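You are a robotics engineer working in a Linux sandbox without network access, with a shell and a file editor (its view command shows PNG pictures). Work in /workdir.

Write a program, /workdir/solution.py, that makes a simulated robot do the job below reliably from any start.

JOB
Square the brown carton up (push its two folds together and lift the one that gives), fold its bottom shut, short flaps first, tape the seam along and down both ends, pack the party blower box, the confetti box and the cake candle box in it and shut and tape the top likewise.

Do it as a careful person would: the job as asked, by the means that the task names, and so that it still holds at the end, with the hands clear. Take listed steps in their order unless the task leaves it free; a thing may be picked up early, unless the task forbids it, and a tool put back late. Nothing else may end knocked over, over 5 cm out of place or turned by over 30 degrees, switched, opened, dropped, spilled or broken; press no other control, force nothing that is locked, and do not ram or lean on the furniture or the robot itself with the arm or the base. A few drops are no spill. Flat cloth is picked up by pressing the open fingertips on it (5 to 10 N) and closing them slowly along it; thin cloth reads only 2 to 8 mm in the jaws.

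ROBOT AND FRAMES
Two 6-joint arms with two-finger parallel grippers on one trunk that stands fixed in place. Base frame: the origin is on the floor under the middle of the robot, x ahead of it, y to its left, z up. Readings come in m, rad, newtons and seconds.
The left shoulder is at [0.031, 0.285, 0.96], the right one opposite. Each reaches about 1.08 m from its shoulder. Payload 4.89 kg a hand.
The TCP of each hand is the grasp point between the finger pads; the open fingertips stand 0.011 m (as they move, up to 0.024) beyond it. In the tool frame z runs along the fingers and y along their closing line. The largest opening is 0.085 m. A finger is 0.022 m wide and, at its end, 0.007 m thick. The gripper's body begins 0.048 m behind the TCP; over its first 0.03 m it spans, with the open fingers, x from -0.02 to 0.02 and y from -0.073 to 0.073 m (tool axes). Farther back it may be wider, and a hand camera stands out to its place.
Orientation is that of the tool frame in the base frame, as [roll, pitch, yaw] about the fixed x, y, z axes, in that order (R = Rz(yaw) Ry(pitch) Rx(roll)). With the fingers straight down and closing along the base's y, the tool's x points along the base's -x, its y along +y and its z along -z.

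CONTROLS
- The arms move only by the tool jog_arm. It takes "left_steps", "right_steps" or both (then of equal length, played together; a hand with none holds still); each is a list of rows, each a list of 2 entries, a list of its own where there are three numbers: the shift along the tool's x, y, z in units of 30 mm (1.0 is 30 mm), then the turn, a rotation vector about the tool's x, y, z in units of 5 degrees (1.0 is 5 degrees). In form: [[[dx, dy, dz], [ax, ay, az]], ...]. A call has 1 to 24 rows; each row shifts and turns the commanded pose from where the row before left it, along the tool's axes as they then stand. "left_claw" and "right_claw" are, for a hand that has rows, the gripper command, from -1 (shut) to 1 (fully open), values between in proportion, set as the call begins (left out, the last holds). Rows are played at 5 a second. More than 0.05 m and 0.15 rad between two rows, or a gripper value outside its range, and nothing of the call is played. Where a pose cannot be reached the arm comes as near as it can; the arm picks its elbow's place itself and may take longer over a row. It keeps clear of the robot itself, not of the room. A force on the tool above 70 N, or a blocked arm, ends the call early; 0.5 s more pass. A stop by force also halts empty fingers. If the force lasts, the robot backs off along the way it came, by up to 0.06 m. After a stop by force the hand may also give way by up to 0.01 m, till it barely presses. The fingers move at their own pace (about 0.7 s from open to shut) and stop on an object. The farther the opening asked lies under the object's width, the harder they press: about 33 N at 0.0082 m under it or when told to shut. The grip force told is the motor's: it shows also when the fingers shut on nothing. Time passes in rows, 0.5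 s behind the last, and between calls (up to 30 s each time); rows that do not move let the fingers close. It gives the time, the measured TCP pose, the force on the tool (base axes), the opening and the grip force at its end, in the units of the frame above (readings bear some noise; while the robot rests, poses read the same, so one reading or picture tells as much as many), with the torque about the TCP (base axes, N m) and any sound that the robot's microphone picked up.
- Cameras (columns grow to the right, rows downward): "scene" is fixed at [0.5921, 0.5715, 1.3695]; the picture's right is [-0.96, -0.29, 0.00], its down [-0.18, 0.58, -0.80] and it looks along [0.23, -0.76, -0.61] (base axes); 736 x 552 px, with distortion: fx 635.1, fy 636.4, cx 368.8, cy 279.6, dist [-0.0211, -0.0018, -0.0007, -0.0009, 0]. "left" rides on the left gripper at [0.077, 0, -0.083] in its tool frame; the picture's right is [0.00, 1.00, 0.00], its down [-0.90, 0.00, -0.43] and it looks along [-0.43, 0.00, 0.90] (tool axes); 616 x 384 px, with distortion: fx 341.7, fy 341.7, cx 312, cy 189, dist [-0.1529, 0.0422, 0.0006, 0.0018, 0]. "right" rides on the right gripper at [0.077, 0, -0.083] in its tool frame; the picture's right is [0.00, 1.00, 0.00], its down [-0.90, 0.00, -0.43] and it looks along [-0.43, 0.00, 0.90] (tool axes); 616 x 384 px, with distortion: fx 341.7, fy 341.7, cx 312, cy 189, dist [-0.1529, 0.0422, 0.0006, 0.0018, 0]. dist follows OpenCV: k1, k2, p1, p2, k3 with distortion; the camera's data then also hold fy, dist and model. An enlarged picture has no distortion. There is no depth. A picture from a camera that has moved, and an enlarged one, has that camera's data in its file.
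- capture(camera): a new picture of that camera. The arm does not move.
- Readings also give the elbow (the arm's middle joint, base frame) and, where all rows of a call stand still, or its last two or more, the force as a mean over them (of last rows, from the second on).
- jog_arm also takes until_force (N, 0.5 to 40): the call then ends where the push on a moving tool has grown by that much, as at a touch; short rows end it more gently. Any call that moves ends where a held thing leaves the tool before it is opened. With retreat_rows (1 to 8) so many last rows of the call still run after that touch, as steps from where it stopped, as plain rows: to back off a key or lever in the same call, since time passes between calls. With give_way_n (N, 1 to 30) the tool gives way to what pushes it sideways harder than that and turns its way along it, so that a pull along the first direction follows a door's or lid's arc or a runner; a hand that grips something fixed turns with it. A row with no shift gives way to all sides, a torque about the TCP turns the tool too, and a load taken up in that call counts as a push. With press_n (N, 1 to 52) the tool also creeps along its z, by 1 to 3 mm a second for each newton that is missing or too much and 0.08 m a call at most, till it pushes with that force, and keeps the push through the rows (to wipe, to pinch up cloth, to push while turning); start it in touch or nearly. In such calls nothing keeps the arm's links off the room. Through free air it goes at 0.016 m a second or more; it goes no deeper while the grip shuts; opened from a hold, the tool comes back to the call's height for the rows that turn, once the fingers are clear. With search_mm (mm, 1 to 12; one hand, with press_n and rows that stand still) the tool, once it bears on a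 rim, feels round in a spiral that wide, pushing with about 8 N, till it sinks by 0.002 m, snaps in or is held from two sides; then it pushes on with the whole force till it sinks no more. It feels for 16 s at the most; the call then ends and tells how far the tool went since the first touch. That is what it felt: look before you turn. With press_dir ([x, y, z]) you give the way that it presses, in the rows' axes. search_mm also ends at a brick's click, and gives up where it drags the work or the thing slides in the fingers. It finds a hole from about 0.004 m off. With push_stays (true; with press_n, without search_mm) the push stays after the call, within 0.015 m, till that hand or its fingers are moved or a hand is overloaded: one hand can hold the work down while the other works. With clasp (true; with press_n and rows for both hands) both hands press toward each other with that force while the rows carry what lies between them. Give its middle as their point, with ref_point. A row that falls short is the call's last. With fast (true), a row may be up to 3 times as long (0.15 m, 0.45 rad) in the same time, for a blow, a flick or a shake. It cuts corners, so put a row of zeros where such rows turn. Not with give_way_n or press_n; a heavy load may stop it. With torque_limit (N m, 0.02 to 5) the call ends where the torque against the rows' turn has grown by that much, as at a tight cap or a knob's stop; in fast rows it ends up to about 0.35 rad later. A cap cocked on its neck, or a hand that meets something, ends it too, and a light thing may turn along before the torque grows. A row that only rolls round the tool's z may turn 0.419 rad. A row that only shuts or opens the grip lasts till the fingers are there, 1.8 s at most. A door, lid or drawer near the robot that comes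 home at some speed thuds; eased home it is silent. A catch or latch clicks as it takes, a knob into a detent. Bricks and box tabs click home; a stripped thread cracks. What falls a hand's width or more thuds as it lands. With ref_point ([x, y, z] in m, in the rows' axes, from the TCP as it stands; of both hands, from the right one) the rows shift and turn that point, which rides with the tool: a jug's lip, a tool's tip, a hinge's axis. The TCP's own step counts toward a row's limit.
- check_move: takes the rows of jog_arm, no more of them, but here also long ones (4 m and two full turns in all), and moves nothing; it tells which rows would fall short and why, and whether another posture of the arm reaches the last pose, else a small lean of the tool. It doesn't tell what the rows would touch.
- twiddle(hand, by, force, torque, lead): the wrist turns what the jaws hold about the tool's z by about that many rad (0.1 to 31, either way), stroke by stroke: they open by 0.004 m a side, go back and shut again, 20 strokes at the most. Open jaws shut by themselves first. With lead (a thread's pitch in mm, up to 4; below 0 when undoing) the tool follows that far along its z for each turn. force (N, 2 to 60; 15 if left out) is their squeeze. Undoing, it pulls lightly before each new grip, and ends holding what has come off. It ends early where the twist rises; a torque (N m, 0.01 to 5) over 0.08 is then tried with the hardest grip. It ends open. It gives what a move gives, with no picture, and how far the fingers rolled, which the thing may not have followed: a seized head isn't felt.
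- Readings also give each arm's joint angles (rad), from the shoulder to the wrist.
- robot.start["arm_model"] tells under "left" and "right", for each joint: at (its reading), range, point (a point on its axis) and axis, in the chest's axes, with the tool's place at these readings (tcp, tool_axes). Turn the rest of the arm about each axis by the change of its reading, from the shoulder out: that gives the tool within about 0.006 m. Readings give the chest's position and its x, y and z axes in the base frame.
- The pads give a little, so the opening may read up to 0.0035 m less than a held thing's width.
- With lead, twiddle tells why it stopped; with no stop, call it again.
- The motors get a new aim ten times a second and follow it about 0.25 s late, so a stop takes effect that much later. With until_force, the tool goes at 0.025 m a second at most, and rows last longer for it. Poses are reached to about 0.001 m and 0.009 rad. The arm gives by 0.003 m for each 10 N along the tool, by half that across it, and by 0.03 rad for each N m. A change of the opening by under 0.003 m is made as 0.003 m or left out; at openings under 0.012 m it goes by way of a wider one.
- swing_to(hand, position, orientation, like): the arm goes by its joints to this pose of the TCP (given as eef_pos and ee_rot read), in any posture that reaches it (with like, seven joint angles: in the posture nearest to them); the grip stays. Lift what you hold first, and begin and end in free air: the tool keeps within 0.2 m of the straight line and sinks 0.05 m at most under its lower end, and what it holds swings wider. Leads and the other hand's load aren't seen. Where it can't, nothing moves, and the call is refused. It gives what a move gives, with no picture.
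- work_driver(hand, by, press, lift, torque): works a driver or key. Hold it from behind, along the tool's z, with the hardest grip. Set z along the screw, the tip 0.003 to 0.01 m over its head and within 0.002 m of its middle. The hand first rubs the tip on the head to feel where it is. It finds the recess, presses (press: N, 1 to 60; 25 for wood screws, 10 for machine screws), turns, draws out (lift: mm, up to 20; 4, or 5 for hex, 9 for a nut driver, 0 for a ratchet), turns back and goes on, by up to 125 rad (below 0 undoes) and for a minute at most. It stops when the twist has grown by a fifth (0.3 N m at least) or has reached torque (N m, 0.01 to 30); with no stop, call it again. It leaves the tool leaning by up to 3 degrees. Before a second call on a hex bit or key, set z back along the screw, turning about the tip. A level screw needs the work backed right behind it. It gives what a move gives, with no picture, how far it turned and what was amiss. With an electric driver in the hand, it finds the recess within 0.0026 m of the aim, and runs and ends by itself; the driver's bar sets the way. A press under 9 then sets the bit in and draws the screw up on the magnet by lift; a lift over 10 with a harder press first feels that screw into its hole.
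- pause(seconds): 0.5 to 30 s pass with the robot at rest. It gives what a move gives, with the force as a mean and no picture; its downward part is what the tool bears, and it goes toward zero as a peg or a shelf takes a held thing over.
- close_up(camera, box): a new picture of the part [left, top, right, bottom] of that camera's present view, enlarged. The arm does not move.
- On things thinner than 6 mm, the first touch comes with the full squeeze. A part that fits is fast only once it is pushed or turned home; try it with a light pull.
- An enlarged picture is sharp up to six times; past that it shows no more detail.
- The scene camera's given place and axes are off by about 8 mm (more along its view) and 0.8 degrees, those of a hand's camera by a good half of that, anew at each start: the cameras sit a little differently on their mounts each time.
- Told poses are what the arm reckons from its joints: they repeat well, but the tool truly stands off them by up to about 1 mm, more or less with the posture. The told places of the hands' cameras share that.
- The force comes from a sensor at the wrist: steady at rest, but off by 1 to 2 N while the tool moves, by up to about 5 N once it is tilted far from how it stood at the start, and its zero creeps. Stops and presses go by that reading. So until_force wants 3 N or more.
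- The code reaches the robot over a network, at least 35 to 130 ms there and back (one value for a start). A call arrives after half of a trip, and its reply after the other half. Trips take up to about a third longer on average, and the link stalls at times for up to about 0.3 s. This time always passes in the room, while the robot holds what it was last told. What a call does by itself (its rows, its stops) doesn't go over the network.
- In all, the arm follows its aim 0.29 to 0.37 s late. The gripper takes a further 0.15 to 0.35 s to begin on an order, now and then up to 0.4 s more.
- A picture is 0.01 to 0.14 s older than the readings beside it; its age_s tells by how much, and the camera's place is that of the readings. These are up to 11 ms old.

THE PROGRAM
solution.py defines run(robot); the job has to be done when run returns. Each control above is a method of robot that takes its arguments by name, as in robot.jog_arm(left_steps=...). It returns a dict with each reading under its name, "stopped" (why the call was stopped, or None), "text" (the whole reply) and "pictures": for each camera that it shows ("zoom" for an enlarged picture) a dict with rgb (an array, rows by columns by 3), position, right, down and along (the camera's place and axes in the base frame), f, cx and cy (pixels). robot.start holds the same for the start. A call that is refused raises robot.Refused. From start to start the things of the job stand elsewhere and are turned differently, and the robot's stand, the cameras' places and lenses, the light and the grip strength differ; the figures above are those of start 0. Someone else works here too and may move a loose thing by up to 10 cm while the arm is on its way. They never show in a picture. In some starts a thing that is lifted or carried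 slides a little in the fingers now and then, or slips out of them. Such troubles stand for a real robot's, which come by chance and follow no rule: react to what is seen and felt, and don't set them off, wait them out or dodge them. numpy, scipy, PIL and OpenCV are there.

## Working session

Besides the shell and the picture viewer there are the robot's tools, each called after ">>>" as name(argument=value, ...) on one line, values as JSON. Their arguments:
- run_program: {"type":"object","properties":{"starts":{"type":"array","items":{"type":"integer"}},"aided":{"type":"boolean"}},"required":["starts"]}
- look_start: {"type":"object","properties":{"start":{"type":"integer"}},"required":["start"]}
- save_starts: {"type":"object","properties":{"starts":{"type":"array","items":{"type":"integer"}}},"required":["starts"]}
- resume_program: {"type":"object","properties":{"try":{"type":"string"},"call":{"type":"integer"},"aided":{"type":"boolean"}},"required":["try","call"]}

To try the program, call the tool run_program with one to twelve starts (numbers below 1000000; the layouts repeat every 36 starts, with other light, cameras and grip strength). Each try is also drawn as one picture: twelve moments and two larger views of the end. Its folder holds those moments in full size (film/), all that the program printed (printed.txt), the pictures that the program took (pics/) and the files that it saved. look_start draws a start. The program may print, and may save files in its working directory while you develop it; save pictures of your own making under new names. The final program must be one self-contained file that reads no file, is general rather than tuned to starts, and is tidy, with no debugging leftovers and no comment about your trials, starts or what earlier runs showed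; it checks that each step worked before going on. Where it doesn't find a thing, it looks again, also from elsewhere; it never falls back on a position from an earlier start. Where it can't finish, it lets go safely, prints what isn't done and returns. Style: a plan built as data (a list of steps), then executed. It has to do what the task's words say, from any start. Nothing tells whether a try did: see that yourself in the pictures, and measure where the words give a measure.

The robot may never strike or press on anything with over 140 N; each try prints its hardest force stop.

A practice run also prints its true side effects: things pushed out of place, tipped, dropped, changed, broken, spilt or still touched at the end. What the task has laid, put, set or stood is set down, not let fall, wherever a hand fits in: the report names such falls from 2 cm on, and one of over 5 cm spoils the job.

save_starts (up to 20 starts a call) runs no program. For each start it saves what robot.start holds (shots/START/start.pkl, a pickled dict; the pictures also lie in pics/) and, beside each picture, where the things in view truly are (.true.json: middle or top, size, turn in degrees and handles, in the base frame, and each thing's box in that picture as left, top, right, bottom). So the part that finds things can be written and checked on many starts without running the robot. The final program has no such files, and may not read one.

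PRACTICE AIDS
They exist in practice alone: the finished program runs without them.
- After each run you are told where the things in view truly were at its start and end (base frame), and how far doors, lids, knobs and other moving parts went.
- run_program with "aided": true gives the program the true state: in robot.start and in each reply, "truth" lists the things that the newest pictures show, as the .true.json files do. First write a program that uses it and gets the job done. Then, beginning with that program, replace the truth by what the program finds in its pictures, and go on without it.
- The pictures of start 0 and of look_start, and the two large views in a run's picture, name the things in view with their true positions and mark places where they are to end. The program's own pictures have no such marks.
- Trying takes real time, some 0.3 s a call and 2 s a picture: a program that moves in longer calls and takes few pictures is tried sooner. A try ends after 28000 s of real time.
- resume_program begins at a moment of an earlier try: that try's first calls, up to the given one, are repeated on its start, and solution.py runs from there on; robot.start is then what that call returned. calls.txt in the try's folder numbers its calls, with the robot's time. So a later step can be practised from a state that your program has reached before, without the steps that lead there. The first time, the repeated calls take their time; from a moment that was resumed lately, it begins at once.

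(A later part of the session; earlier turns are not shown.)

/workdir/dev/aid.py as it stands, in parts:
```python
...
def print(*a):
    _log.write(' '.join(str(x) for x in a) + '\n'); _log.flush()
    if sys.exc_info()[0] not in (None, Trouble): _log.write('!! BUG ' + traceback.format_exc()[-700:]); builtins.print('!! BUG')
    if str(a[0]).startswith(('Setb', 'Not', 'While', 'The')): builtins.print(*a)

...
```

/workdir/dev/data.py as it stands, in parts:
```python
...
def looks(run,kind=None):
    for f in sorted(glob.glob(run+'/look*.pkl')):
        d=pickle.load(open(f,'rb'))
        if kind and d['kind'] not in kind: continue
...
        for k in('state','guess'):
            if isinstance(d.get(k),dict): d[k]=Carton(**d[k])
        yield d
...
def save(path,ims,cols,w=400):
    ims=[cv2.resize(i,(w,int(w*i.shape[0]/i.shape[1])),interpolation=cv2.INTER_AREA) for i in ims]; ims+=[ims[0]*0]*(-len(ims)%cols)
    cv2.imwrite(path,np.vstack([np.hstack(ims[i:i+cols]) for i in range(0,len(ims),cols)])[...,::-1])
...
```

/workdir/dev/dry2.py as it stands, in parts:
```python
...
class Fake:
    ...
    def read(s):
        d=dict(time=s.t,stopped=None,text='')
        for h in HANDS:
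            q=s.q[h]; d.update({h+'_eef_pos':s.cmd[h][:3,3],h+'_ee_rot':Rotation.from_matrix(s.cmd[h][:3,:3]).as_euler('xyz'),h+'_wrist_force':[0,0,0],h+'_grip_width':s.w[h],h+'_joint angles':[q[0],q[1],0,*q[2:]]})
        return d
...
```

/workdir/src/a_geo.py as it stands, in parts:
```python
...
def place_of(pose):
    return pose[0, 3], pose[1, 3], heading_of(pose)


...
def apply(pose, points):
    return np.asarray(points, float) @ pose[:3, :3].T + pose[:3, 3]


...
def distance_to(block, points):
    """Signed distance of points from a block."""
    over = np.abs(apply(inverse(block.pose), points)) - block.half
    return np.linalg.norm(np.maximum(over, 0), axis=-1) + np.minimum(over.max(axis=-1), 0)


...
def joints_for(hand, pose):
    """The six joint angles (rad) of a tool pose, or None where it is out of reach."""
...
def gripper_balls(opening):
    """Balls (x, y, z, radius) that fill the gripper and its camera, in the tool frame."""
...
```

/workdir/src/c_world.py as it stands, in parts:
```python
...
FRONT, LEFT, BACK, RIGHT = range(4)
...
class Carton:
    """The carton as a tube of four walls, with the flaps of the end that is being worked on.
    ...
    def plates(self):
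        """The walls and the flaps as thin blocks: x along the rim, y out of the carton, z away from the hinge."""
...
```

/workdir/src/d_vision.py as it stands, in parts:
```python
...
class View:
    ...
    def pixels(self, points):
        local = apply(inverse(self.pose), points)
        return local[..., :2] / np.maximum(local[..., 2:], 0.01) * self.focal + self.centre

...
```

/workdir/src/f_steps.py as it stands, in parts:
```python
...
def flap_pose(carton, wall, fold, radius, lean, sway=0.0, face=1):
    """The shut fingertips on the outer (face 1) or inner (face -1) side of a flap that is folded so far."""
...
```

```bash
cd /workdir; cat dev/aid.py dev/resume.py dev/x_verbose.py dev/ed.py dev/log.sh dev/build.py; ls runs | tail -20
```

```text
# ================================================================ dev only: logging against the truth
import builtins, pickle, time, sys, traceback
np.set_printoptions(precision=1, suppress=True, linewidth=200)
_log = open('log.txt', 'w')
def print(*a):
    _log.write(' '.join(str(x) for x in a) + '\n'); _log.flush()
    if sys.exc_info()[0] not in (None, Trouble): _log.write('!! BUG ' + traceback.format_exc()[-700:]); builtins.print('!! BUG')
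    if str(a[0]).startswith(('Setb', 'Not', 'While', 'The')): builtins.print(*a)

def true_carton(T, guess):
    """Carton state from the truth's walls and hinges."""
    end = 'top' if guess.sealed else 'bottom'
    names = ('back', 'left', 'front', 'right') if guess.sealed else ('front', 'left', 'back', 'right')
    corner = guess.corner
    for w in ('left', 'right', 'back'):
        t = T.get('brown carton %s wall' % w)
        if t:
            corner = 180 - t['now'] if (w == 'back') != guess.sealed else t['now']; break
    flaps = tuple(T.get('brown carton %s %s flap' % (n, end), {}).get('now', g) for n, g in zip(names, guess.flaps))
    c = replace(guess, corner=corner, flaps=flaps)
    mids = [(-c.half_depth, c.skew), (0, LONG / 2), (c.half_depth, -c.skew), (0, -LONG / 2)]
    A, B = [], []
    for k, n in enumerate(names):
        t = T.get('brown carton' if n == 'front' else 'brown carton %s wall' % n)
        if t: A.append((*mids[k], 0)); B.append(t['centre'])
        for e in ('top', 'bottom'):
            t = T.get('brown carton %s %s flap' % (n, e))
            if t: A.append((*mids[k], (0.051 - 0.004 * (k % 2)) * (1 if e == end else -1))); B.append(t['pivot'])
    if len(A) < 3: return None
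    r = least_squares(lambda p: (apply(replace(c, x=p[0], y=p[1], heading=p[2]).body, A) - B).ravel(), [c.x, c.y, c.heading])
    e = r.fun.reshape(-1, 3)
    if np.abs(e).max() > 0.005: print('  !! truth residual max', np.abs(e).max(0), 'mean', e.mean(0), 'tilt', T.get('brown carton', {}).get('tilt'))
    return replace(c, x=r.x[0], y=r.x[1], heading=r.x[2])

def show(c): return '(%.4f %.4f) h%.1f c%.0f f%s' % (c.x, c.y, c.heading, c.corner, ' '.join('%.0f' % f for f in c.flaps))
def true_gun(t): return flat_pose(*t['centre'][:2], t['yaw'], TABLE + GUN_HEIGHT) @ shift(0.1415, -0.05)
def true_pose(t): return flat_pose(*t['centre'][:2], t['yaw'], t['centre'][2])

RESUME = None
class Counted:
    def __init__(s, robot):
        s.robot = robot; s.Refused = robot.Refused; s.start = robot.start; s.calls = 0; s.pics = []; s.T = {}
        if RESUME: s.calls = RESUME['calls']; s.start = dict(s.pause(seconds=0.5), pictures={})
    def __getattr__(s, name):
        def call(**k):
            s.calls += 1
            r = getattr(s.robot, name)(**k)
            if name == 'jog_arm' and (r['stopped'] and 'as much as' not in r['stopped'] and '(left hand): the held' not in r['stopped'] or 'short' in r['text']): print('   !! call', s.calls, r['stopped'], '|', *[l for l in r['text'].split('\n') if 'short' in l][:1])
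            if name == 'check_move' and 'short' in r['text']: print('   check', s.calls, r['text'][:100])
            if name == 'capture':
                s.T.update({t['name']: t for t in r.get('truth', [])}); p = r['pictures'][k['camera']]
                s.pics.append(dict(p, camera=k['camera'], rgb=cv2.imencode('.png', p['rgb'])[1]))
            return r
        return call
def perr(a, t, per=180):
    if t is None: return 'no truth'
    d = inverse(true_gun(t) if 'gun' in t['name'] else true_pose(t)) @ a
    return np.r_[1000 * d[:3, 3], wrap(heading_of(d), per)], 'tilt %s up %.1f' % (t['tilt'], a[2, 2]) if t['tilt'] or a[2, 2] < 0.9 else ''
def plain(v): return vars(v) if isinstance(v, Carton) else [plain(x) for x in v] if isinstance(v, list) else v
def logged(kind):
    def deco(f):
        def g(s, *a, **k):
            R = s.robot; R.pics = []; R.T = {}; before = {n: plain(copy(v)) for n, v in vars(s.world).items()}; mounts = {h: tuple(m) for h, m in s.mounts.items()}
            try: return f(s, *a, **k)
            finally:
                s.n += 1
                pickle.dump(dict(kind=kind, step=s.step, args=[plain(x) for x in a], pics=R.pics, truth=dict(R.T), before=before, mounts=mounts, gauge=s.gauge, after={n: plain(v) for n, v in vars(s.world).items()}, arms={k: v for k, v in s.arms.reading.items() if k.startswith(HANDS)}), open('look%02d.pkl' % s.n, 'wb'))
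        return g
    return deco
class Job(Job):
    def __init__(s, robot):
        super().__init__(Counted(robot)); s.n = 0; s.step = ''
        if RESUME:
            import base64
            d = pickle.loads(base64.b64decode(RESUME['state'])); w = d['world']; w['carton'] = Carton(**w['carton']); w['other_states'] = [Carton(**c) for c in w.get('other_states', [])]
            vars(s.world).update(w); s.n = d['job']['n']; s.mounts = {h: Mount(*m) for h, m in d['job'].get('mounts', s.mounts).items()}
            s.world.packed = d['job'].get('packed', s.world.packed); del PLAN[:[p.name for p in PLAN].index(RESUME['step'])]; s.skip = RESUME.get('skip', True)
    def note(s, text):
        s.step = text
        pickle.dump(dict(calls=s.robot.calls, step=text, world={n: plain(v) for n, v in vars(s.world).items()}, job=dict(n=s.n, mounts={h: tuple(m) for h, m in s.mounts.items()})), open('state%03d.pkl' % s.robot.calls, 'wb'))
        print('#', text, 't=%.0f call %d' % (s.arms.reading['time'], s.robot.calls))
    def note_carton(s, views, states, starts=()):
        global _shares; _shares = []
        ok = super().note_carton(views, states, starts); c = s.world.carton; t = c and true_carton(s.robot.T, c)
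        print('  carton', c and show(c), 'L' * bool(c and c.lying), 'shares', ' '.join('%.2f' % x for x in _shares), 'moved', c and np.round(1000 * apply(inverse(states[0].frame), c.frame[:3, 3])[:2]), *(['err', np.r_[1000 * apply(inverse(t.frame), c.frame[:3, 3])[:2], c.heading - t.heading, c.corner - t.corner, np.subtract(c.flaps, t.flaps)].round()] if t else []))
        return ok
    @logged('survey')
    def survey(s):
        if getattr(s, 'skip', False): s.skip = False; return
        super().survey(); w = s.world; T = s.robot.T
        print('  survey edge %.3f' % w.edge, 'gun', *perr(w.gun, T.get('red tape gun'), 360), *[x for n, b in w.boxes.items() for x in (n[:5], *perr(b, T.get(n)))])
    @logged('carton')
    def see_carton(s, *a, **k): return super().see_carton(*a, **k)
    @logged('gun')
    def see_gun(s): super().see_gun(); print('  gun', *perr(s.world.gun, s.robot.T.get('red tape gun'), 360), 'match %.2f' % _fit.match)
    @logged('box')
    def see_box(s, hand, name):
        super().see_box(hand, name); b = inverse(s.world.carton.frame) @ s.world.boxes[name]
        print('  box', hand, name, *perr(s.world.boxes[name], s.robot.T.get(name)), 'match %.2f' % _fit.match, *(['in carton', np.r_[1000 * b[:2, 3], wrap(heading_of(b), 180)]] if s.world.in_carton(s.world.boxes[name]) else []))
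    @logged('gauge')
    def gauge_gun(s): super().gauge_gun(); print('  gauge front %.1f' % (1000 * (s.gauge[-1] - HANDLE_FRONT)))
    @logged('held')
    def gun_in_hand(s): return super().gun_in_hand()
def spy(name, after):
    f = globals()[name]
    def g(*a, **k): r = f(*a, **k); after(r, *a); return r
    globals()[name] = g
_shares = []
spy('find_carton', lambda r, *a: _shares.append(r[2]))
spy('find_resting', lambda r, v, name, *a: (globals().update(_fit=r), r.match < 0.3 and print('   low match', name, '%.2f' % r.match)))
spy('box_slide', lambda r, *a: print('   slide %.1f' % (1000 * r)))
spy('tape_gaps', lambda r, *a: r and print('   gaps', r))
spy('slid_gun', lambda r, *a: print('   gun slid', 1000 * (GUN_GRIP @ r[0])[:3, 3], '%.1f deg miss %.2f' % (turn_between(np.eye(4), GUN_GRIP @ r[0])[1], 1000 * r[1])))
_take = Arms.take
def _t(s, hand, *a):
    _take(s, hand, *a); print('   take', a[-1], s.opening(hand), s.reading[hand + '_gripper_force'], s.force(hand))
Arms.take = _t
"""resume.py RUN START CALL [extra]: builds a solution.py that goes on from that checkpoint"""
import sys,glob,pickle,base64
sys.path.insert(0,'/workdir/dev')
from build import source
d='/workdir/runs/%03d_start%s'%(int(sys.argv[1]),sys.argv[2]); raw=open(d+'/state%03d.pkl'%int(sys.argv[3]),'rb').read(); st=pickle.loads(raw)
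t=source(True,sys.argv[4:])+'\nRESUME=%r\n'%dict(calls=st['calls'],step=st['step'],state=base64.b64encode(raw).decode())
compile(t,'s','exec'); open('/workdir/solution.py','w').write(t); print(d.split('/')[-1],st['calls'],st['step'])

_play = Arms.play
WATCH = False
def _p(s, paths, options):
    try: return _play(s, paths, options)
    finally:
        r = s.reading; who = [f.name + ':%d' % f.lineno for f in traceback.extract_stack() if f.name not in ('_p', 'follow', 'g')][-2:]
        extra = ''
        if WATCH and 'right' in s.holding and 'gun' in s.holding['right'][0] and JOB[0].gauge is not None and 'right' in paths:
            v = JOB[0].view('right'); ih, miss = _slid(v, s.pose('right'), inverse(GUN_GRIP), JOB[0].gauge); d = inverse(GUN_HOLD) @ GUN_GRIP @ ih @ GUN_HOLD
            extra = 'gun %s %.1f m%.1f' % (1000 * d[[0, 2], 3], turn_between(np.eye(4), d)[1], 1000 * miss)
        F = JOB[0].world.carton.frame[:3, :3]
        print('    ', s.robot.calls, who[-1], *[x for h in paths for x in (h[0], s.force(h) @ F, np.round(np.array(r[h + '_torque']) @ s.pose(h)[:3, :3] * 10, 0), '%.4f' % s.opening(h))], (r['stopped'] or '')[:36], extra)
Arms.play = _p
_slid = slid_gun.__closure__[1].cell_contents if callable(slid_gun.__closure__[1].cell_contents) and slid_gun.__closure__[1].cell_contents.__name__ == 'slid_gun' else slid_gun.__closure__[0].cell_contents
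JOB = []
_init = Job.__init__
def _i(s, robot): _init(s, robot); JOB.append(s); s.world.left_end = s.world.left_end or 0.24
Job.__init__ = _i
def only(n):
    """stop after n steps of the plan from the resumed one"""
    k = [p.name for p in PLAN].index(RESUME_STEP); del PLAN[k + n:]
def edit(p,*pairs):
    s=open(p).read()
    for a,b in pairs:
        assert s.count(a)==1,(p,a,s.count(a)); s=s.replace(a,b)
    open(p,'w').write(s)
def between(p,a,b,new):
    s=open(p).read(); i=s.index(a); j=s.index(b,i) if b else len(s); open(p,'w').write(s[:i]+new+s[j:])
for d in $(ls -d /workdir/runs/*/ | sort | tail -${1:-1}); do echo "== $d"; cut -c1-${2:-220} $d/log.txt; done
"""build.py [aid] [extra.py ...]: joins src/ into solution.py"""
import sys,glob,json
sys.path.insert(0,'/workdir/dev')
def source(aid=False,extra=(),notes=False):
    parts=sorted(glob.glob('/workdir/src/[a-z]_*.py')); text=''.join(open(p).read() for p in parts)
    if aid:
        text+=open('/workdir/dev/aid.py').read()
    elif not notes: text=text.replace('            job.note(step.name)\n','')
    for e in extra: text+='\n'+open(e).read()
    return text
if __name__=='__main__':
    a=sys.argv[1:]; t=source('aid' in a,[x for x in a if x!='aid']); compile(t,'solution.py','exec'); open('/workdir/solution.py','w').write(t); print(t.count('\n'),'lines')
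050_start65
050_start71
050_start95
051_start132
051_start229
051_start65
051_start95
052_start1008
052_start1009
052_start1010
052_start1011
052_start1013
052_start1014
052_start1016
052_start1018
052_start1019
052_start1020
052_start1023
052_start1031
053_start1013
```

```bash
cd /workdir; for s in 1011 1016 1031; do echo "=== $s"; grep -v '^  *carton\|^look' runs/052_start$s/log.txt | cut -c1-220 | tail -42; done
```

```text
=== 1011
  survey edge 0.578 gun [ 1.6 -3.6  0.  -0.8]  party [ 3.7 -2.   0.5 -1.5]  confe [ 3.5 -1.4  0.  -2. ]  cake  [ 3.8 -2.   0.  -1.1] 
# lay the flat carton ready t=34 call 18
# square the carton up t=71 call 36
# stand it up, bottom on top t=119 call 57
   take the flap 0.0036 25.3 [-3.4  0.9  1.4]
# make it stay square t=150 call 69
   take the flap 0.0036 25.1 [-0.4  0.1  0.7]
# fold the bottom's short flaps t=193 call 86
# fold the bottom's long flaps t=227 call 98
# tape the bottom t=256 call 109
  gun [2.8 1.8 0.  0.8]  match 0.82
   take the tape gun's handle 0.022 29.8 [-1.1  0.7  3.3]
  gauge front -4.9
   !! call 130 stopped in row 7 (right hand): the held thing left the tool; the commanded pose is now the measured one |
Setback while trying to tape the bottom: the tape gun's handle has slipped out of the fingers.
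  survey edge 0.578 gun [ 2.3 -3.3  0.  -1. ]  party [ 3.  -1.9  0.5 -1.1]  confe [ 4.5 -0.4  0.   1.4]  cake  [ 4. -2.  0. -1.] 
# tape the bottom t=347 call 152
  gun [3.6 1.1 0.  0.5]  match 0.83
   take the tape gun's handle 0.0223 29.5 [-4.9  0.2  1.3]
  gauge front -5.5
   !! call 173 stopped in row 6 (right hand): the held thing left the tool; the commanded pose is now the measured one |
Setback while trying to tape the bottom: the tape gun's handle has slipped out of the fingers.
  survey edge 0.578 gun [ 0.6 -4.   0.  -1. ]  party [ 2.8 -1.7  0.5 -1.5]  confe [ 4.5 -1.2  0.  -1.8]  cake  [ 3.7 -2.4  0.   0. ] 
# tape the bottom t=443 call 195
  gun [ 1.7 -1.5  0.   0.1]  match 0.82
   take the tape gun's handle 0.022 29.7 [-2.7  0.4  0.6]
  gauge front -4.7
   gun slid [-1.   0.   0.3] 0.9 deg miss 0.26
   !! call 221 stopped in row 8 (right hand): the held thing left the tool; the commanded pose is now the measured one |
Setback while trying to tape the bottom: the tape gun's handle has slipped out of the fingers.
  survey edge 0.578 gun [-25.5 -64.3   0.  -21. ] tilt 90 up 1.0 party [ 3.3 -1.7  0.5 -1.5]  confe [ 4.2 -0.8  0.  -0.3]  cake  [ 4.  -1.4  0.  -1.5] 
# tape the bottom t=551 call 242
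  gun [-24.   41.5 116.3  -3. ] tilt 90 up 0.0 match 0.78
Setback while trying to tape the bottom: the tape gun does not lie flat.
  survey edge 0.578 gun [  3.9  69.1 -16.7   8. ] tilt 90 up 0.0 party [ 3.  -1.6  0.5 -1.5]  confe [ 4.1 -0.6  0.  -0.6]  cake  [ 3.  -1.4  0.  -0.4] 
# tape the bottom t=625 call 278
Setback while trying to tape the bottom: the tape gun is out of reach.
  survey edge 0.578 gun [  4.8  66.2 -16.7   6.8] tilt 90 up 0.0 party [ 2.3 -1.9  0.5 -1.5]  confe [ 4.1 -1.1  0.  -0.6]  cake  [ 4.4 -2.2  0.  -1.1] 
# tape the bottom t=670 call 298
Setback while trying to tape the bottom: the tape gun is out of reach.
Not done: tape the bottom; put the tape gun back after the bottom; check the bottom's tape; tip the carton on its side; stand it on its bottom; spread the long flaps; pack the party blower box; pack the confetti box; pac
=== 1016
   take the confetti box 0.0521 12.5 [0.3 1.4 0.6]
   slide 2.2
  box right confetti box [-1.3 -1.8  0.   0.1]  match 0.64
Setback while trying to pack the confetti box: a hand has met something on its way in.
  survey edge 0.675 gun [1.  1.1 0.  0.5]  confe [-3.5 -1.9  0.   0. ]  cake  [-2.   0.7  0.   2.2] 
# pack the confetti box t=708 call 304
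  box left confetti box [-6.7  2.   0.   0. ]  match 0.62
   take the confetti box 0.0517 11.3 [ 0.2 -0.1 -0.2]
   slide 0.0
  box right confetti box [ 0.3 -1.5  0.   0.4]  match 0.64
   take the confetti box 0.0512 11.2 [0.8 1.1 2.1]
   slide 0.0
  box right confetti box [-0.2 -1.1  0.5 -1.2]  match 0.58 in carton [-1.5 -1.3 -1.1]
# pack the cake candle box t=792 call 339
  box right cake candle box [-0.9 -1.   0.  -0.4]  match 0.60
   take the cake candle box 0.0441 7.6 [1.  0.8 1.3]
   slide -0.2
  box right cake candle box [-0.3 -0.8  0.5 -0.2]  match 0.60 in carton [-0.7 -0.7 -0.4]
# fold the top's short flaps t=830 call 357
# fold the top's long flaps t=865 call 369
# tape the top t=897 call 380
  gun n o   t r u t h match 0.86
   take the tape gun's handle 0.0229 38.8 [-1.1 -0.2  4.3]
  gauge front -4.1
   !! call 402 stopped in row 7 (right hand): the held thing left the tool; the commanded pose is now the measured one |
Setback while trying to tape the top: the tape gun's handle has slipped out of the fingers.
  survey edge 0.675 gun [  6.5  53.2 -16.7   1.2] tilt 90 up 0.0
# tape the top t=989 call 424
Setback while trying to tape the top: the tape gun's handle was not between the fingers, which read 0.046 m.
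  survey edge 0.675 gun [  5.5  41.4 -16.7  -2.5] tilt 90 up 0.0
# tape the top t=1050 call 450
Setback while trying to tape the top: the tape gun's handle was not between the fingers, which read 0.046 m.
  survey edge 0.675 gun [  6.6  50.3 -16.7   0.1] tilt 90 up 0.0
# tape the top t=1112 call 477
Setback while trying to tape the top: the tape gun's handle was not between the fingers, which read 0.046 m.
  survey edge 0.675 gun [  7.   50.8 -16.7   0.2] tilt 90 up 0.0
# tape the top t=1174 call 504
Setback while trying to tape the top: the tape gun's handle was not between the fingers, which read 0.046 m.
  survey edge 0.675 gun [  4.4  49.5 -16.7  -0.5] tilt 90 up 0.0
# tape the top t=1238 call 531
Setback while trying to tape the top: the tape gun's handle was not between the fingers, which read 0.046 m.
Not done: tape the top; put the tape gun back after the top; check the top's tape; take the hands away.
=== 1031
  survey edge 0.628 gun [-5.2 -8.2  0.  -1.8]  party [-2.1  3.4  0.5  0.5]  confe [-1.7  1.8  0.  -1. ]  cake  [-1.7  2.   0.   0. ] 
# lay the flat carton ready t=34 call 18
# square the carton up t=73 call 38
# stand it up, bottom on top t=122 call 59
   take the flap 0.0036 32.7 [ 1.2 -4.   1.7]
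# make it stay square t=154 call 71
   take the flap 0.0036 32.0 [-0.1 -0.1  0.8]
Setback while trying to make it stay square: a hand has met something on its way in.
  survey edge 0.628 gun [-1.9 -5.6  0.  -1. ]  party [-3.2  3.   0.5  1.6]  confe [-2.   2.   0.  -0.6]  cake  [-2.6  2.7  0.   1.2] 
# stand it up, bottom on top t=222 call 101
# make it stay square t=222 call 101
   take the flap 0.0036 32.2 [ 0.2 -0.1  0.7]
# fold the bottom's short flaps t=274 call 119
# fold the bottom's long flaps t=309 call 131
# tape the bottom t=338 call 142
  gun n o   t r u t h match 0.80
   take the tape gun's handle 0.0224 36.1 [ 0.5 -3.8  1.2]
  gauge front -2.9
   gun slid [-0.2  0.   4.3] -0.5 deg miss 0.22
# put the tape gun back after the bottom t=456 call 197
   !! call 199 stopped in row 19 (right hand): the held thing left the tool; the commanded pose is now the measured one |
Setback while trying to put the tape gun back after the bottom: the tape gun's handle has slipped out of the fingers.
  survey edge 0.628 gun n o   t r u t h party [-1.9  2.8  0.5  1.5]  confe [-2.8  1.9  0.  -0.3]  cake  [-2.4  1.9  0.   2.4] 
# put the tape gun back after the bottom t=509 call 220
Setback while trying to put the tape gun back after the bottom: the tape gun's handle was not between the fingers, which read 0.046 m.
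  survey edge 0.628 gun n o   t r u t h party [-2.   2.8  0.5  2.3]  confe [-1.9  1.6  0.   0.5]  cake  [-1.6  1.4  0.   1.5] 
# put the tape gun back after the bottom t=575 call 246
Setback while trying to put the tape gun back after the bottom: the tape gun's handle was not between the fingers, which read 0.046 m.
  survey edge 0.628 gun n o   t r u t h party [-1.9  2.6  0.5  1.5]  confe [-2.2  1.2  0.   0.1]  cake  [-2.6  2.5  0.   1.1] 
# put the tape gun back after the bottom t=639 call 272
Setback while trying to put the tape gun back after the bottom: the tape gun's handle was not between the fingers, which read 0.046 m.
  survey edge 0.628 gun n o   t r u t h party [-2.1  3.3  0.5  0.9]  confe [-2.   2.   0.  -0.3]  cake  [-2.6  1.9  0.   0.8] 
# put the tape gun back after the bottom t=702 call 298
Setback while trying to put the tape gun back after the bottom: the tape gun's handle was not between the fingers, which read 0.046 m.
  survey edge 0.628 gun n o   t r u t h party [-2.4  2.8  0.5  1.5]  confe [-2.3  1.7  0.  -0.3]  cake  [-2.5  2.   0.   1.6] 
# put the tape gun back after the bottom t=767 call 324
Setback while trying to put the tape gun back after the bottom: the tape gun's handle was not between the fingers, which read 0.046 m.
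Not done: put the tape gun back after the bottom; check the bottom's tape; tip the carton on its side; stand it on its bottom; spread the long flaps; pack the party blower box; pack the confetti box; pack the cake candle
```

```bash
cd /workdir; cat dev/data.py; ls runs/052_start1016 | tr '\n' ' '; ls runs/052_start1016/film runs/052_start1016/pics | tr '\n' ' ' | cut -c1-600; sed -n '400,404p;424,432p' runs/052_start1016/calls.txt | cut -c1-250
```

```text
"""loading of saved looks"""
import sys,glob,pickle,os,json,time
sys.path.insert(0,'/workdir/dev')
from build import source
exec(compile(source(),'solution','exec'))
A=open('/workdir/dev/aid.py').read(); exec(A[A.index('def true_carton'):A.index('RESUME = None')])
np.set_printoptions(precision=3,suppress=True,linewidth=200)
def looks(run,kind=None):
    for f in sorted(glob.glob(run+'/look*.pkl')):
        d=pickle.load(open(f,'rb'))
        if kind and d['kind'] not in kind: continue
        d['pics']=[dict(p,rgb=cv2.imdecode(p['rgb'],1)) for p in d['pics']]; d['file']=f[len('/workdir/runs/'):]; d['run']=run
        for k in('state','guess'):
            if isinstance(d.get(k),dict): d[k]=Carton(**d[k])
        yield d
RUNS=sorted(glob.glob('/workdir/runs/050_*')+['/workdir/runs/049_start15','/workdir/runs/049_start9','/workdir/runs/044_start4','/workdir/runs/044_start34','/workdir/runs/044_start29','/workdir/runs/044_start7'])
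def save(path,ims,cols,w=400):
    ims=[cv2.resize(i,(w,int(w*i.shape[0]/i.shape[1])),interpolation=cv2.INTER_AREA) for i in ims]; ims+=[ims[0]*0]*(-len(ims)%cols)
    cv2.imwrite(path,np.vstack([np.hstack(ims[i:i+cols]) for i in range(0,len(ims),cols)])[...,::-1])
SW={}
def views_of(d,hand=None): return [View(p,SW.setdefault((d['run'],p['camera']),[])).remounted(d['mounts'][p['camera']][0]) for p in d['pics'] if hand in(None,p['camera'])]
def drawn(v,solids,base=None,c=(0,255,255)):
    im=np.uint8(np.clip(v.rgb if base is None else base,0,255)).copy()
    for s in solids: cv2.polylines(im,[cv2.convexHull(np.int32(np.clip(v.pixels(s),-3000,3000)*8))],True,c,1,cv2.LINE_AA,3)
    return im
def look_n(run,n):
    d=pickle.load(open('/workdir/runs/%s/look%02d.pkl'%(run,n),'rb')); d['pics']=[dict(p,rgb=cv2.imdecode(p['rgb'],1)) for p in d['pics']]; d['run']=run; return d
calls.txt film film.png log.txt look01.pkl look02.pkl look03.pkl look04.pkl look05.pkl look06.pkl look07.pkl look08.pkl look09.pkl look10.pkl look11.pkl look12.pkl look13.pkl look14.pkl look15.pkl look16.pkl look17.pkl look18.pkl look19.pkl look20.pkl look21.pkl look22.pkl look23.pkl look24.pkl look25.pkl look26.pkl look27.pkl look28.pkl look29.pkl look30.pkl look31.pkl look32.pkl look33.pkl look34.pkl look35.pkl look36.pkl look37.pkl look38.pkl look39.pkl look40.pkl look41.pkl pics printed.txt solution.py state018.pkl state037.pkl state058.pkl state070.pkl state087.pkl state099.pkl state110.pkl state166.pkl state177.pkl state186.pkl state204.pkl state216.pkl state227.pkl state263.pkl state304.pkl state339.pkl state357.pkl state369.pkl state380.pkl state424.pkl state450.pkl state477.pkl state504.pkl state531.pkl runs/052_start1016/film: 00_0s.png 01_39s.png 02_89s.png 03_134s.png 04_194s.png 05_307s.png 06_428s.png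 07_660s.png 08_778s.png 09_912s.png 10_1126s.png 11_1269s.png  runs/052_start1016/pics: 000_left.json 000_left.png 000_right.json 000_right.png 000_scene.json 000_scene.png 003_left.json 003_left.png 006_left.json 006_left.png 010_left.json 010_left.png 014_right.json 014_right.png 016_right.json 016_right.png 019_right.json 019_right.png 023_right.json 023_right.png 046_right.json 046_right.png 049_right.json 049_right.png 074_right.json 074_right.png 077_right.json 077_right.png 090_right
400 938.0 s jog_arm
401 938.0 s capture
402 940.6 s jog_arm
403 942.6 s jog_arm
404 944.4 s jog_arm
424 989.0 s capture
425 996.9 s jog_arm
426 998.1 s jog_arm
427 1001.6 s jog_arm
428 1003.9 s jog_arm
429 1006.2 s jog_arm
430 1007.1 s jog_arm
431 1008.8 s jog_arm
432 1014.3 s jog_arm
```

```bash
cd /workdir; export OMP_NUM_THREADS=1 OPENBLAS_NUM_THREADS=1; cat > /tmp/a.py <<'E'
exec(open('/workdir/dev/data.py').read())
ims=[]
for run in ('052_start1016','052_start1011','052_start1031'):
    d=[d for d in looks('/workdir/runs/'+run,['survey'])][-1]
    g=d['after']['gun']; print(run,np.round(g[:3],3).tolist(), d['truth'].get('red tape gun'), d['after']['gun_home'] is not None and np.round(place_of(d['after']['gun_home']),3), d['after']['carton'])
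    for v in views_of(d,'right'):
        c=v.pixels(apply(g,(-0.14,0.05,0))).astype(int)
        im=np.uint8(np.clip(v.rgb,0,255)); im=cv2.copyMakeBorder(im,200,200,200,200,0)
        c=np.clip(c,-50,[660,430])
        ims.append(im[c[1]+100:c[1]+300,c[0]+70:c[0]+330])
save('/workdir/v/edge.png',ims,4,400)
E
python3 /tmp/a.py
```

```text
052_start1016 [[0.809, -0.094, -0.581, 0.952], [-0.577, 0.067, -0.814, -0.771], [0.115, 0.993, 0.0, 0.752]] {'name': 'red tape gun', 'centre': [0.833, -0.687, 0.786], 'size': [0.307, 0.125, 0.058], 'yaw': -35.0, 'tilt': 90, 'foot_top_z': [0.706, 0.865], 'handles': [[0.759, -0.634, 0.758]]} [  0.993  -0.729 -30.5  ] {'x': np.float64(0.7640218048758919), 'y': np.float64(-0.2148936739713666), 'heading': np.float64(49.01199223442804), 'corner': np.float64(92.968264587764), 'flaps': (np.float64(57.26271885348575), np.float64(89.58057302530229), np.float64(53.734657042414156), np.float64(86.65453517725958)), 'lying': False, 'sealed': True}
052_start1011 [[-0.1, 0.012, 0.995, 0.958], [0.988, -0.114, 0.1, -0.345], [0.115, 0.993, 0.0, 0.752]] {'name': 'red tape gun', 'centre': [0.972, -0.492, 0.789], 'size': [0.307, 0.125, 0.058], 'yaw': 89.0, 'tilt': 90, 'foot_top_z': [0.676, 0.903], 'handles': [[0.97, -0.585, 0.772]]} [ 1.042 -0.621 -2.25 ] {'x': np.float64(0.6695084260227213), 'y': np.float64(-0.19197727164784512), 'heading': np.float64(57.02860678599024), 'corner': np.float64(87.39871927909284), 'flaps': (np.float64(52.79247289148406), np.float64(87.72803257987349), np.float64(53.31417078030906), np.float64(122.5514579016763)), 'lying': False, 'sealed': False}
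052_start1031 [[0.617, -0.071, -0.784, 0.896], [-0.779, 0.09, -0.621, -0.894], [0.115, 0.993, 0.0, 0.752]] None [ 0.998 -0.626  3.   ] {'x': np.float64(0.7276739750643325), 'y': np.float64(-0.2234420598302953), 'heading': np.float64(50.00505966715237), 'corner': np.float64(88.64895021939999), 'flaps': (np.float64(88.53095876477585), np.float64(88.27478841449333), np.float64(92.07083009660914), np.float64(84.18514477563)), 'lying': False, 'sealed': False}
```

View /workdir/v/edge.png

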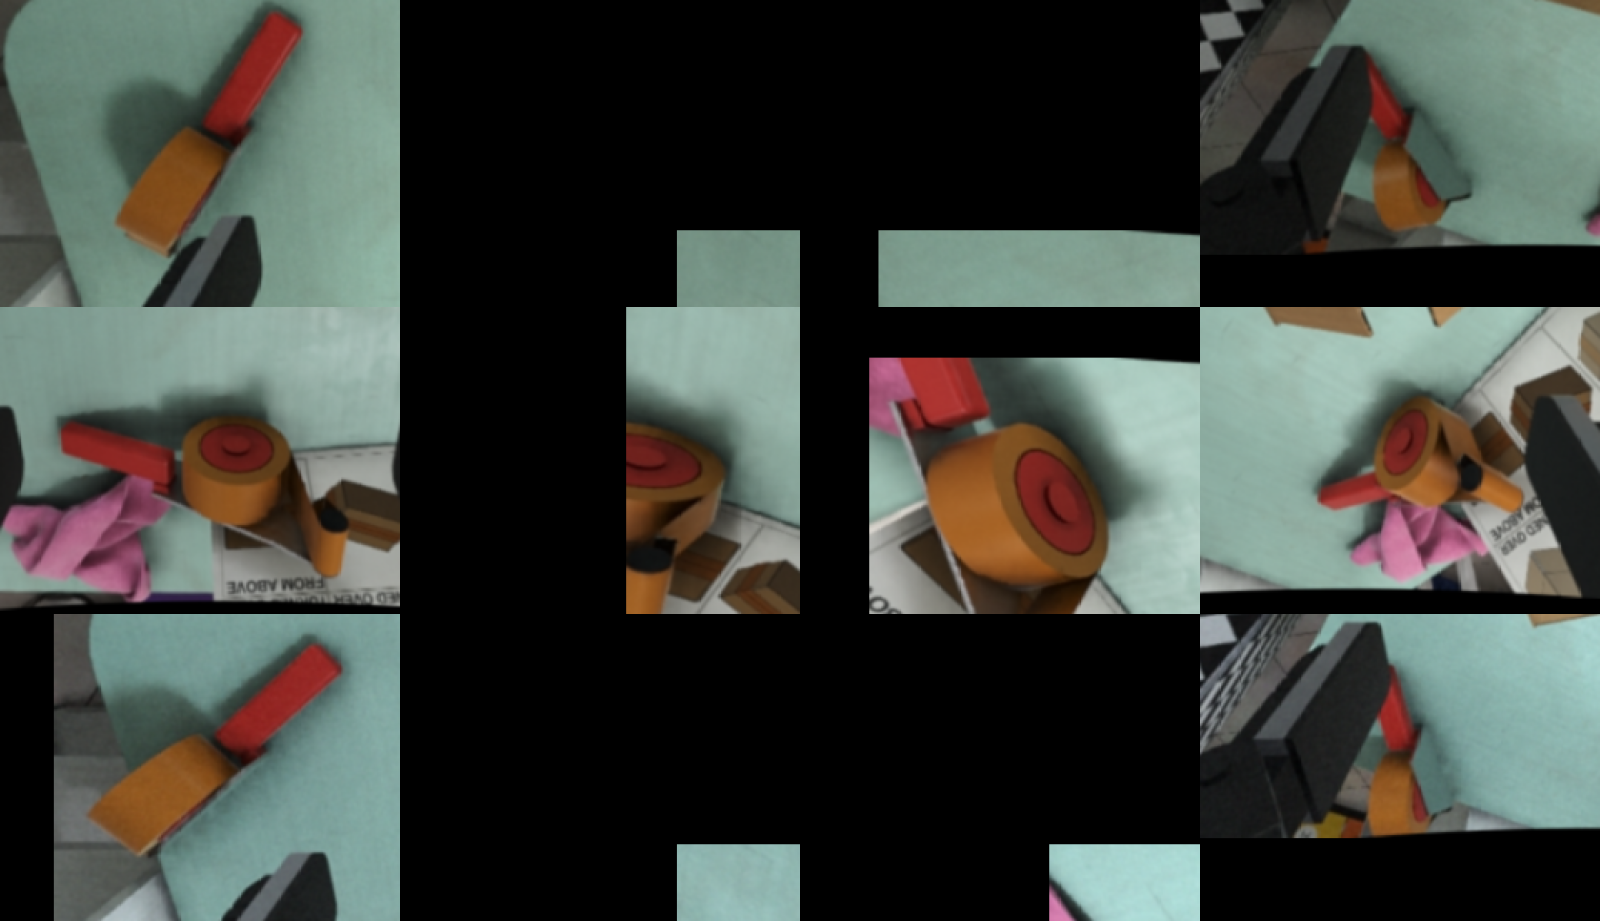

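```bash
cd /workdir; for s in 1008 1013 1009 1014 1018 1019; do echo "=== $s"; awk '/^# square/{p=1} /^# fold the bottom.s short/{p=0} /^# tip/{p=1} /^# pack/{p=0} p' runs/052_start$s/log.txt | grep -v survey | cut -c1-150 | head -24; done
```

```text
=== 1008
# square the carton up t=77 call 36
  carton (0.7780 -0.3479) h-0.6 c42 f-2 2 2 -0 L shares 0.82 moved [-0.  0.] err [-1. -0. -0. -0. -2.  1.  2. -0.]
# stand it up, bottom on top t=131 call 58
   take the flap 0.0036 19.9 [ 1.2 -2.1 -0.8]
  carton (0.7475 -0.2352) h50.5 c54 f-1 2 4 -0  shares 0.83 0.29 moved [-16. -36.] err [-0. -0. -0.  1. -1.  2.  3. -0.]
Setback while trying to stand it up, bottom on top: the carton does not stand at the work place.
  carton (0.7475 -0.2359) h50.6 c53 f-0 0 2 1  shares 0.81 moved [-0. -0.] err [-1. -1. -0.  0. -0.  0.  1.  1.]
# stand it up, bottom on top t=206 call 90
   take the flap 0.0036 20.0 [0.3 0.1 0.8]
  carton (0.7284 -0.1990) h49.2 c53 f0 2 2 0  shares 0.84 0.85 moved [-0.  2.] err [-1.  1. -1.  1.  0.  2.  2.  0.]
# make it stay square t=243 call 102
   take the flap 0.0036 19.7 [0.1 0.3 1. ]
   check 114 left hand would fall short: row 4, 5, 6, 7, 8 (row 4: the arm would meet the other arm; short by 0.0
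   check 115 left hand would fall short: row 4, 5, 6, 7, 8 (row 4: the arm would meet the other arm; short by 0.0
  carton (0.7250 -0.1956) h49.3 c86 f-1 1 1 -0  shares 0.86 moved [0. 5.] err [-0.  1. -0.  0. -1.  1.  2. -0.]
# tip the carton on its side t=540 call 220
  carton (0.7402 -0.1991) h30.1 c92 f-1 -1 1 1 L shares 0.87 0.50 moved [-1. -2.] err [-1. -1. -0.  0. -2. -0. -0.  0.]
# stand it on its bottom t=585 call 237
   take the flap 0.0091 22.4 [ 2.2 -2.  10.9]
  carton (0.7311 -0.2017) h49.5 c92 f2 -1 1 2  shares 0.85 0.58 moved [-1. -2.] err [-2. -1. -0.  0.  1. -0.  1.  1.]
# spread the long flaps t=620 call 249
  carton (0.7304 -0.2011) h47.4 c92 f-30 -1 -25 2  shares 0.78 moved [0. 1.] err [-2. -1. -0.  0.  1. -0.  3.  1.]
=== 1013
# square the carton up t=74 call 34
  carton (0.7819 -0.2681) h-0.1 c42 f-2 2 0 -3 L shares 0.83 moved [-0.  6.] err [-1.  3. -0. -0. -2.  2.  0. -3.]
# stand it up, bottom on top t=121 call 55
   take the flap 0.0036 18.8 [-0.5 -0.9 -1.9]
  carton (0.7977 -0.2308) h50.7 c54 f-1 3 3 -1  shares 0.86 0.30 moved [-11. -35.] err [ 2.  1. -0.  1. -1.  2.  3. -1.]
Setback while trying to stand it up, bottom on top: the carton does not stand at the work place.
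  carton (0.7973 -0.2315) h50.7 c53 f-1 1 1 1  shares 0.76 moved [-1. -0.] err [ 1.  1. -0.  0. -1.  1.  1.  1.]
# stand it up, bottom on top t=193 call 87
   take the flap 0.0036 18.6 [-0.1 -0.4  0.4]
  carton (0.7780 -0.1988) h49.9 c53 f-0 1 1 0  shares 0.85 0.85 moved [1. 0.] err [ 1.  2. -0.  1. -0.  1.  1.  0.]
# make it stay square t=228 call 99
   take the flap 0.0036 18.3 [-0.3 -0.4  0.6]
  carton (0.7756 -0.1931) h49.9 c86 f-1 1 0 -0  shares 0.88 moved [3. 5.] err [ 1.  2. -0.  0. -1.  1.  1. -0.]
# tip the carton on its side t=643 call 274
  carton (0.7707 -0.1949) h29.9 c92 f-1 -1 1 1 L shares 0.93 0.56 moved [ 0. -0.] err [ 0.  1.  0.  1. -2. -0.  0.  0.]
# stand it on its bottom t=686 call 291
   take the flap 0.0092 21.6 [-0.4 -1.1  6.4]
  carton (0.7752 -0.2009) h49.9 c91 f2 -1 1 2  shares 0.86 0.58 moved [-2.  1.] err [-0.  0.  0.  0.  1. -1.  1.  1.]
# spread the long flaps t=719 call 303
Setback while trying to spread the long flaps: a hand has met something on its way in.
  carton (0.7765 -0.2035) h49.7 c92 f3 0 2 3  shares 0.79 moved [-1. -3.] err [-1.  1.  0.  0.  1.  1.  0.  2.]
# spread the long flaps t=775 call 327
Setback while trying to spread the long flaps: a hand has met something on its way in.
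  carton (0.7783 -0.2054) h50.1 c91 f2 0 1 3  shares 0.78 moved [-0. -3.] err [-0.  1. -0. -0.  1.  1.  1.  2.]
=== 1009
# square the carton up t=68 call 33
  carton (0.7778 -0.2785) h-0.3 c40 f-3 1 1 -0 L shares 0.74 moved [-0.  2.] err [-1.  2.  0. -1. -3.  1.  1. -0.]
# stand it up, bottom on top t=115 call 54
   take the flap 0.0037 18.8 [-2.  -2.  -1.2]
  carton (0.7031 -0.2174) h49.9 c52 f-1 2 3 -1  shares 0.86 0.20 moved [-11. -14.] err [ 1.  1.  0.  1. -1.  2.  3. -1.]
# make it stay square t=146 call 66
   take the flap 0.0037 18.5 [-0.3 -0.2  0.7]
   check 78 left hand would fall short: row 5, 6 (row 5: the arm would meet the other arm; short by 0.029 m and 
   check 79 left hand would fall short: row 5, 6 (row 5: the arm would meet the other arm; short by 0.029 m and 
  carton (0.6994 -0.2111) h50.0 c86 f-3 1 2 -0  shares 0.79 moved [2. 7.] err [ 1.  2.  0.  0. -3.  1.  3. -0.]
# tip the carton on its side t=426 call 185
  carton (0.7412 -0.2180) h31.4 c93 f-3 -1 1 1 L shares 0.95 0.48 moved [ 1. -0.] err [-0.  1.  0.  0. -4. -1. -0.  0.]
# stand it on its bottom t=467 call 202
   take the flap 0.0105 20.6 [-1.   0.5 10.7]
  carton (0.7025 -0.2001) h49.8 c92 f3 -2 1 2  shares 0.86 0.59 moved [ 2. -2.] err [-1.  1.  0. -0.  1. -1.  1.  2.]
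# spread the long flaps t=501 call 215
  carton (0.7020 -0.1988) h47.6 c93 f-31 -2 -26 2  shares 0.73 moved [1. 1.] err [-0.  0.  0.  0. -0. -1.  3.  2.]
=== 1014
# square the carton up t=73 call 36
  carton (0.7815 -0.3211) h-0.2 c43 f-4 1 2 -2 L shares 0.82 moved [0. 3.] err [-1.  0. -0.  0. -4.  1.  2. -2.]
# stand it up, bottom on top t=123 call 58
   take the flap 0.0036 24.8 [-0.8  1.1  1.2]
  carton (0.7019 -0.2164) h49.7 c55 f-1 1 2 -1  shares 0.85 0.21 moved [-11. -12.] err [-1. -1. -0.  1. -1.  1.  2. -1.]
# make it stay square t=155 call 70
   take the flap 0.0036 24.9 [-0.2  0.1  0. ]
  carton (0.6984 -0.2122) h49.9 c85 f-0 1 1 -0  shares 0.91 moved [1. 5.] err [-1. -1. -0. -0. -1.  0.  1. -0.]
# tip the carton on its side t=434 call 184
  carton (0.7402 -0.2280) h30.5 c92 f-3 -1 1 1 L shares 0.92 0.49 moved [-1. -3.] err [-1. -2. -0.  1. -5. -1. -1.  0.]
# stand it on its bottom t=478 call 202
   take the flap 0.01 26.5 [ 0.5  0.5 12.1]
  carton (0.7006 -0.2020) h49.4 c91 f3 -2 1 2  shares 0.78 0.60 moved [-1. -2.] err [-2. -2. -0. -0.  1. -1.  1.  2.]
# spread the long flaps t=512 call 214
  carton (0.7005 -0.1998) h47.2 c91 f-31 -1 -25 2  shares 0.79 moved [2. 1.] err [-2. -2.  0.  0.  0. -1.  3.  1.]
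=== 1018
# square the carton up t=72 call 36
  carton (0.7801 -0.3006) h0.7 c43 f-2 1 -0 -2 L shares 0.79 moved [-1.  3.] err [-1.  2.  0.  0. -2.  1. -0. -2.]
# stand it up, bottom on top t=121 call 57
   take the flap 0.0036 18.4 [-0.8  1.3 -0.5]
  carton (0.7034 -0.2155) h49.6 c54 f-1 1 1 -0  shares 0.87 0.23 moved [-10. -13.] err [ 1.  1.  0.  1. -1.  0.  1. -0.]
# make it stay square t=153 call 69
   take the flap 0.0036 18.2 [0.5 0.5 0.1]
  carton (0.7018 -0.2113) h49.7 c87 f-1 0 0 -1  shares 0.88 moved [2. 4.] err [ 0.  2.  0.  0. -1.  0.  1. -1.]
# tip the carton on its side t=436 call 185
  carton (0.7404 -0.2182) h31.0 c92 f-3 -2 1 1 L shares 0.95 0.50 moved [ 0. -0.] err [-0.  0.  0.  0. -5. -1. -0.  0.]
# stand it on its bottom t=479 call 202
   take the flap 0.01 20.6 [-1.6  1.4 10.1]
  carton (0.7007 -0.1999) h50.0 c91 f2 -1 1 2  shares 0.87 0.58 moved [ 1. -0.] err [-1.  0.  0. -0.  1. -1.  1.  1.]
# spread the long flaps t=514 call 214
  carton (0.7009 -0.1982) h47.6 c92 f-30 -2 -26 2  shares 0.81 moved [1. 1.] err [-1. -0.  0.  0.  0. -1.  2.  1.]
=== 1019
# square the carton up t=72 call 36
  carton (0.7767 -0.3414) h-0.6 c41 f-2 1 2 -1 L shares 0.84 moved [-1.  2.] err [-2.  0.  0.  0. -2.  1.  2. -1.]
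# stand it up, bottom on top t=122 call 57
   take the flap 0.0035 17.7 [ 2.7  2.3 -0.2]
  carton (0.7011 -0.2184) h49.7 c53 f0 2 2 -1  shares 0.86 0.14 moved [-13. -13.] err [-1. -0. -0.  1. -0.  1.  2. -1.]
# make it stay square t=154 call 69
   take the flap 0.0035 16.7 [ 0.  -0.1 -0.1]
  carton (0.6994 -0.2184) h49.8 c89 f-1 1 1 -1  shares 0.87 moved [-1.  1.] err [-2. -0. -0. -0. -1.  0.  1. -1.]
# tip the carton on its side t=436 call 184
  carton (0.7403 -0.2303) h29.9 c91 f-4 -2 0 1 L shares 0.89 0.52 moved [-1. -2.] err [-2. -1. -0.  0. -5. -1. -0.  0.]
# stand it on its bottom t=478 call 201
   take the flap 0.0089 20.2 [3.7 3.6 4.9]
  carton (0.7017 -0.2008) h49.4 c90 f2 -1 1 2  shares 0.81 0.55 moved [ 1. -2.] err [-3. -1. -0. -0.  1. -1.  1.  1.]
# spread the long flaps t=512 call 213
  carton (0.7044 -0.1963) h47.4 c91 f-31 -1 -24 2  shares 0.76 moved [5. 1.] err [-3. -1. -0.  0.  0. -0.  3.  1.]
```

```bash
cd /workdir; export OMP_NUM_THREADS=1 OPENBLAS_NUM_THREADS=1; cat > /tmp/a.py <<'E'
exec(open('/workdir/dev/data.py').read())
B=gripper_balls(0.0); names=['body']*6+['cam']*6+['knuck+']*3+['fing+']*3+['knuck-']*3+['fing-']*3
for x in (0.70,0.775):
  c=Carton(x,-0.2,50,90,(2,-1,1,2),False,True); P=c.plates()
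  for radius,lean,sway,fold in ((0.056,25,30,24),(0.056,25,30,32),(0.062,25,30,24),(0.056,15,30,24),(0.056,25,20,24),(0.06,20,25,26),(0.056,25,0,24)):
    pose=flap_pose(c,BACK,fold,radius,lean,sway,-1); pts=apply(pose,B[:,:3])
    D=np.array([distance_to(p,pts)-B[:,3] for p in P]); o=np.dstack(np.unravel_index(np.argsort(D.ravel()),D.shape))[0][:3]
    q=[joints_for('left',flap_pose(c,BACK,f,radius,lean,sway,-1)) for f in (fold,-80)]
    print(x,radius,lean,sway,fold,[(int(i),names[j],round(1000*D[i,j])) for i,j in o],[None if a is None else round(a[2],2) for a in q])
E
python3 /tmp/a.py; cut -c1-170 runs/053_start1013/log.txt | head -20
```

```text
0.7 0.056 25 30 24 [(7, 'knuck-', 0), (7, 'fing-', 3), (7, 'fing+', 9)] [np.float64(1.2), np.float64(1.16)]
0.7 0.056 25 30 32 [(7, 'knuck-', -4), (7, 'knuck-', 8), (7, 'fing-', 9)] [np.float64(1.21), np.float64(1.16)]
0.7 0.062 25 30 24 [(7, 'knuck-', 6), (7, 'fing-', 7), (7, 'fing-', 13)] [np.float64(1.2), np.float64(1.16)]
0.7 0.056 15 30 24 [(7, 'knuck-', 6), (7, 'fing-', 11), (7, 'fing+', 15)] [np.float64(1.23), np.float64(1.21)]
0.7 0.056 25 20 24 [(7, 'fing-', 3), (7, 'fing+', 9), (7, 'fing+', 9)] [np.float64(1.01), np.float64(0.97)]
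0.7 0.06 20 25 26 [(7, 'fing-', 11), (7, 'knuck-', 11), (7, 'fing+', 15)] [np.float64(1.13), np.float64(1.1)]
0.7 0.056 25 0 24 [(7, 'fing-', 6), (7, 'fing+', 6), (7, 'fing-', 7)] [np.float64(0.33), None]
0.775 0.056 25 30 24 [(7, 'knuck-', 0), (7, 'fing-', 3), (7, 'fing+', 9)] [np.float64(0.89), np.float64(0.82)]
0.775 0.056 25 30 32 [(7, 'knuck-', -4), (7, 'knuck-', 8), (7, 'fing-', 9)] [np.float64(0.9), np.float64(0.82)]
0.775 0.062 25 30 24 [(7, 'knuck-', 6), (7, 'fing-', 7), (7, 'fing-', 13)] [np.float64(0.89), np.float64(0.81)]
0.775 0.056 15 30 24 [(7, 'knuck-', 6), (7, 'fing-', 11), (7, 'fing+', 15)] [np.float64(0.94), np.float64(0.89)]
0.775 0.056 25 20 24 [(7, 'fing-', 3), (7, 'fing+', 9), (7, 'fing+', 9)] [np.float64(0.62), np.float64(0.51)]
0.775 0.06 20 25 26 [(7, 'fing-', 11), (7, 'knuck-', 11), (7, 'fing+', 15)] [np.float64(0.8), np.float64(0.72)]
0.775 0.056 25 0 24 [(7, 'fing+', 6), (7, 'fing-', 6), (7, 'fing-', 7)] [None, None]
# spread the long flaps t=720 call 304
     305 travel:383 l [-0.4  0.8  0.1] [-1.  1.  0.] 0.0000  
     306 travel:383 r [-1.2  1.   0.8] [ 1. -1.  0.] 0.0000  
     307 approach:289 l [-0.5 -1.4  2.8] [0. 1. 0.] 0.0000 r [-1.   0.4  0. ] [ 0. -1.  0.] 0.0000 stopped in row 3 (left hand): the fo 
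Setback while trying to spread the long flaps: a hand has met something on its way in.
     308 back_off:393 l [-0.3  0.2 -0.6] [-1.  0.  0.] 0.0000  
     309 back_off:393 r [-1.3  1.   0.1] [ 1. -1.  0.] 0.0000  
     310 travel:383 l [ 0.1 -1.4  0.4] [-1.  1. -0.] 0.0000  
     311 travel:383 r [0.3 0.5 0. ] [ 1. -0.  0.] 0.0000  
Not done: spread the long flaps.
```

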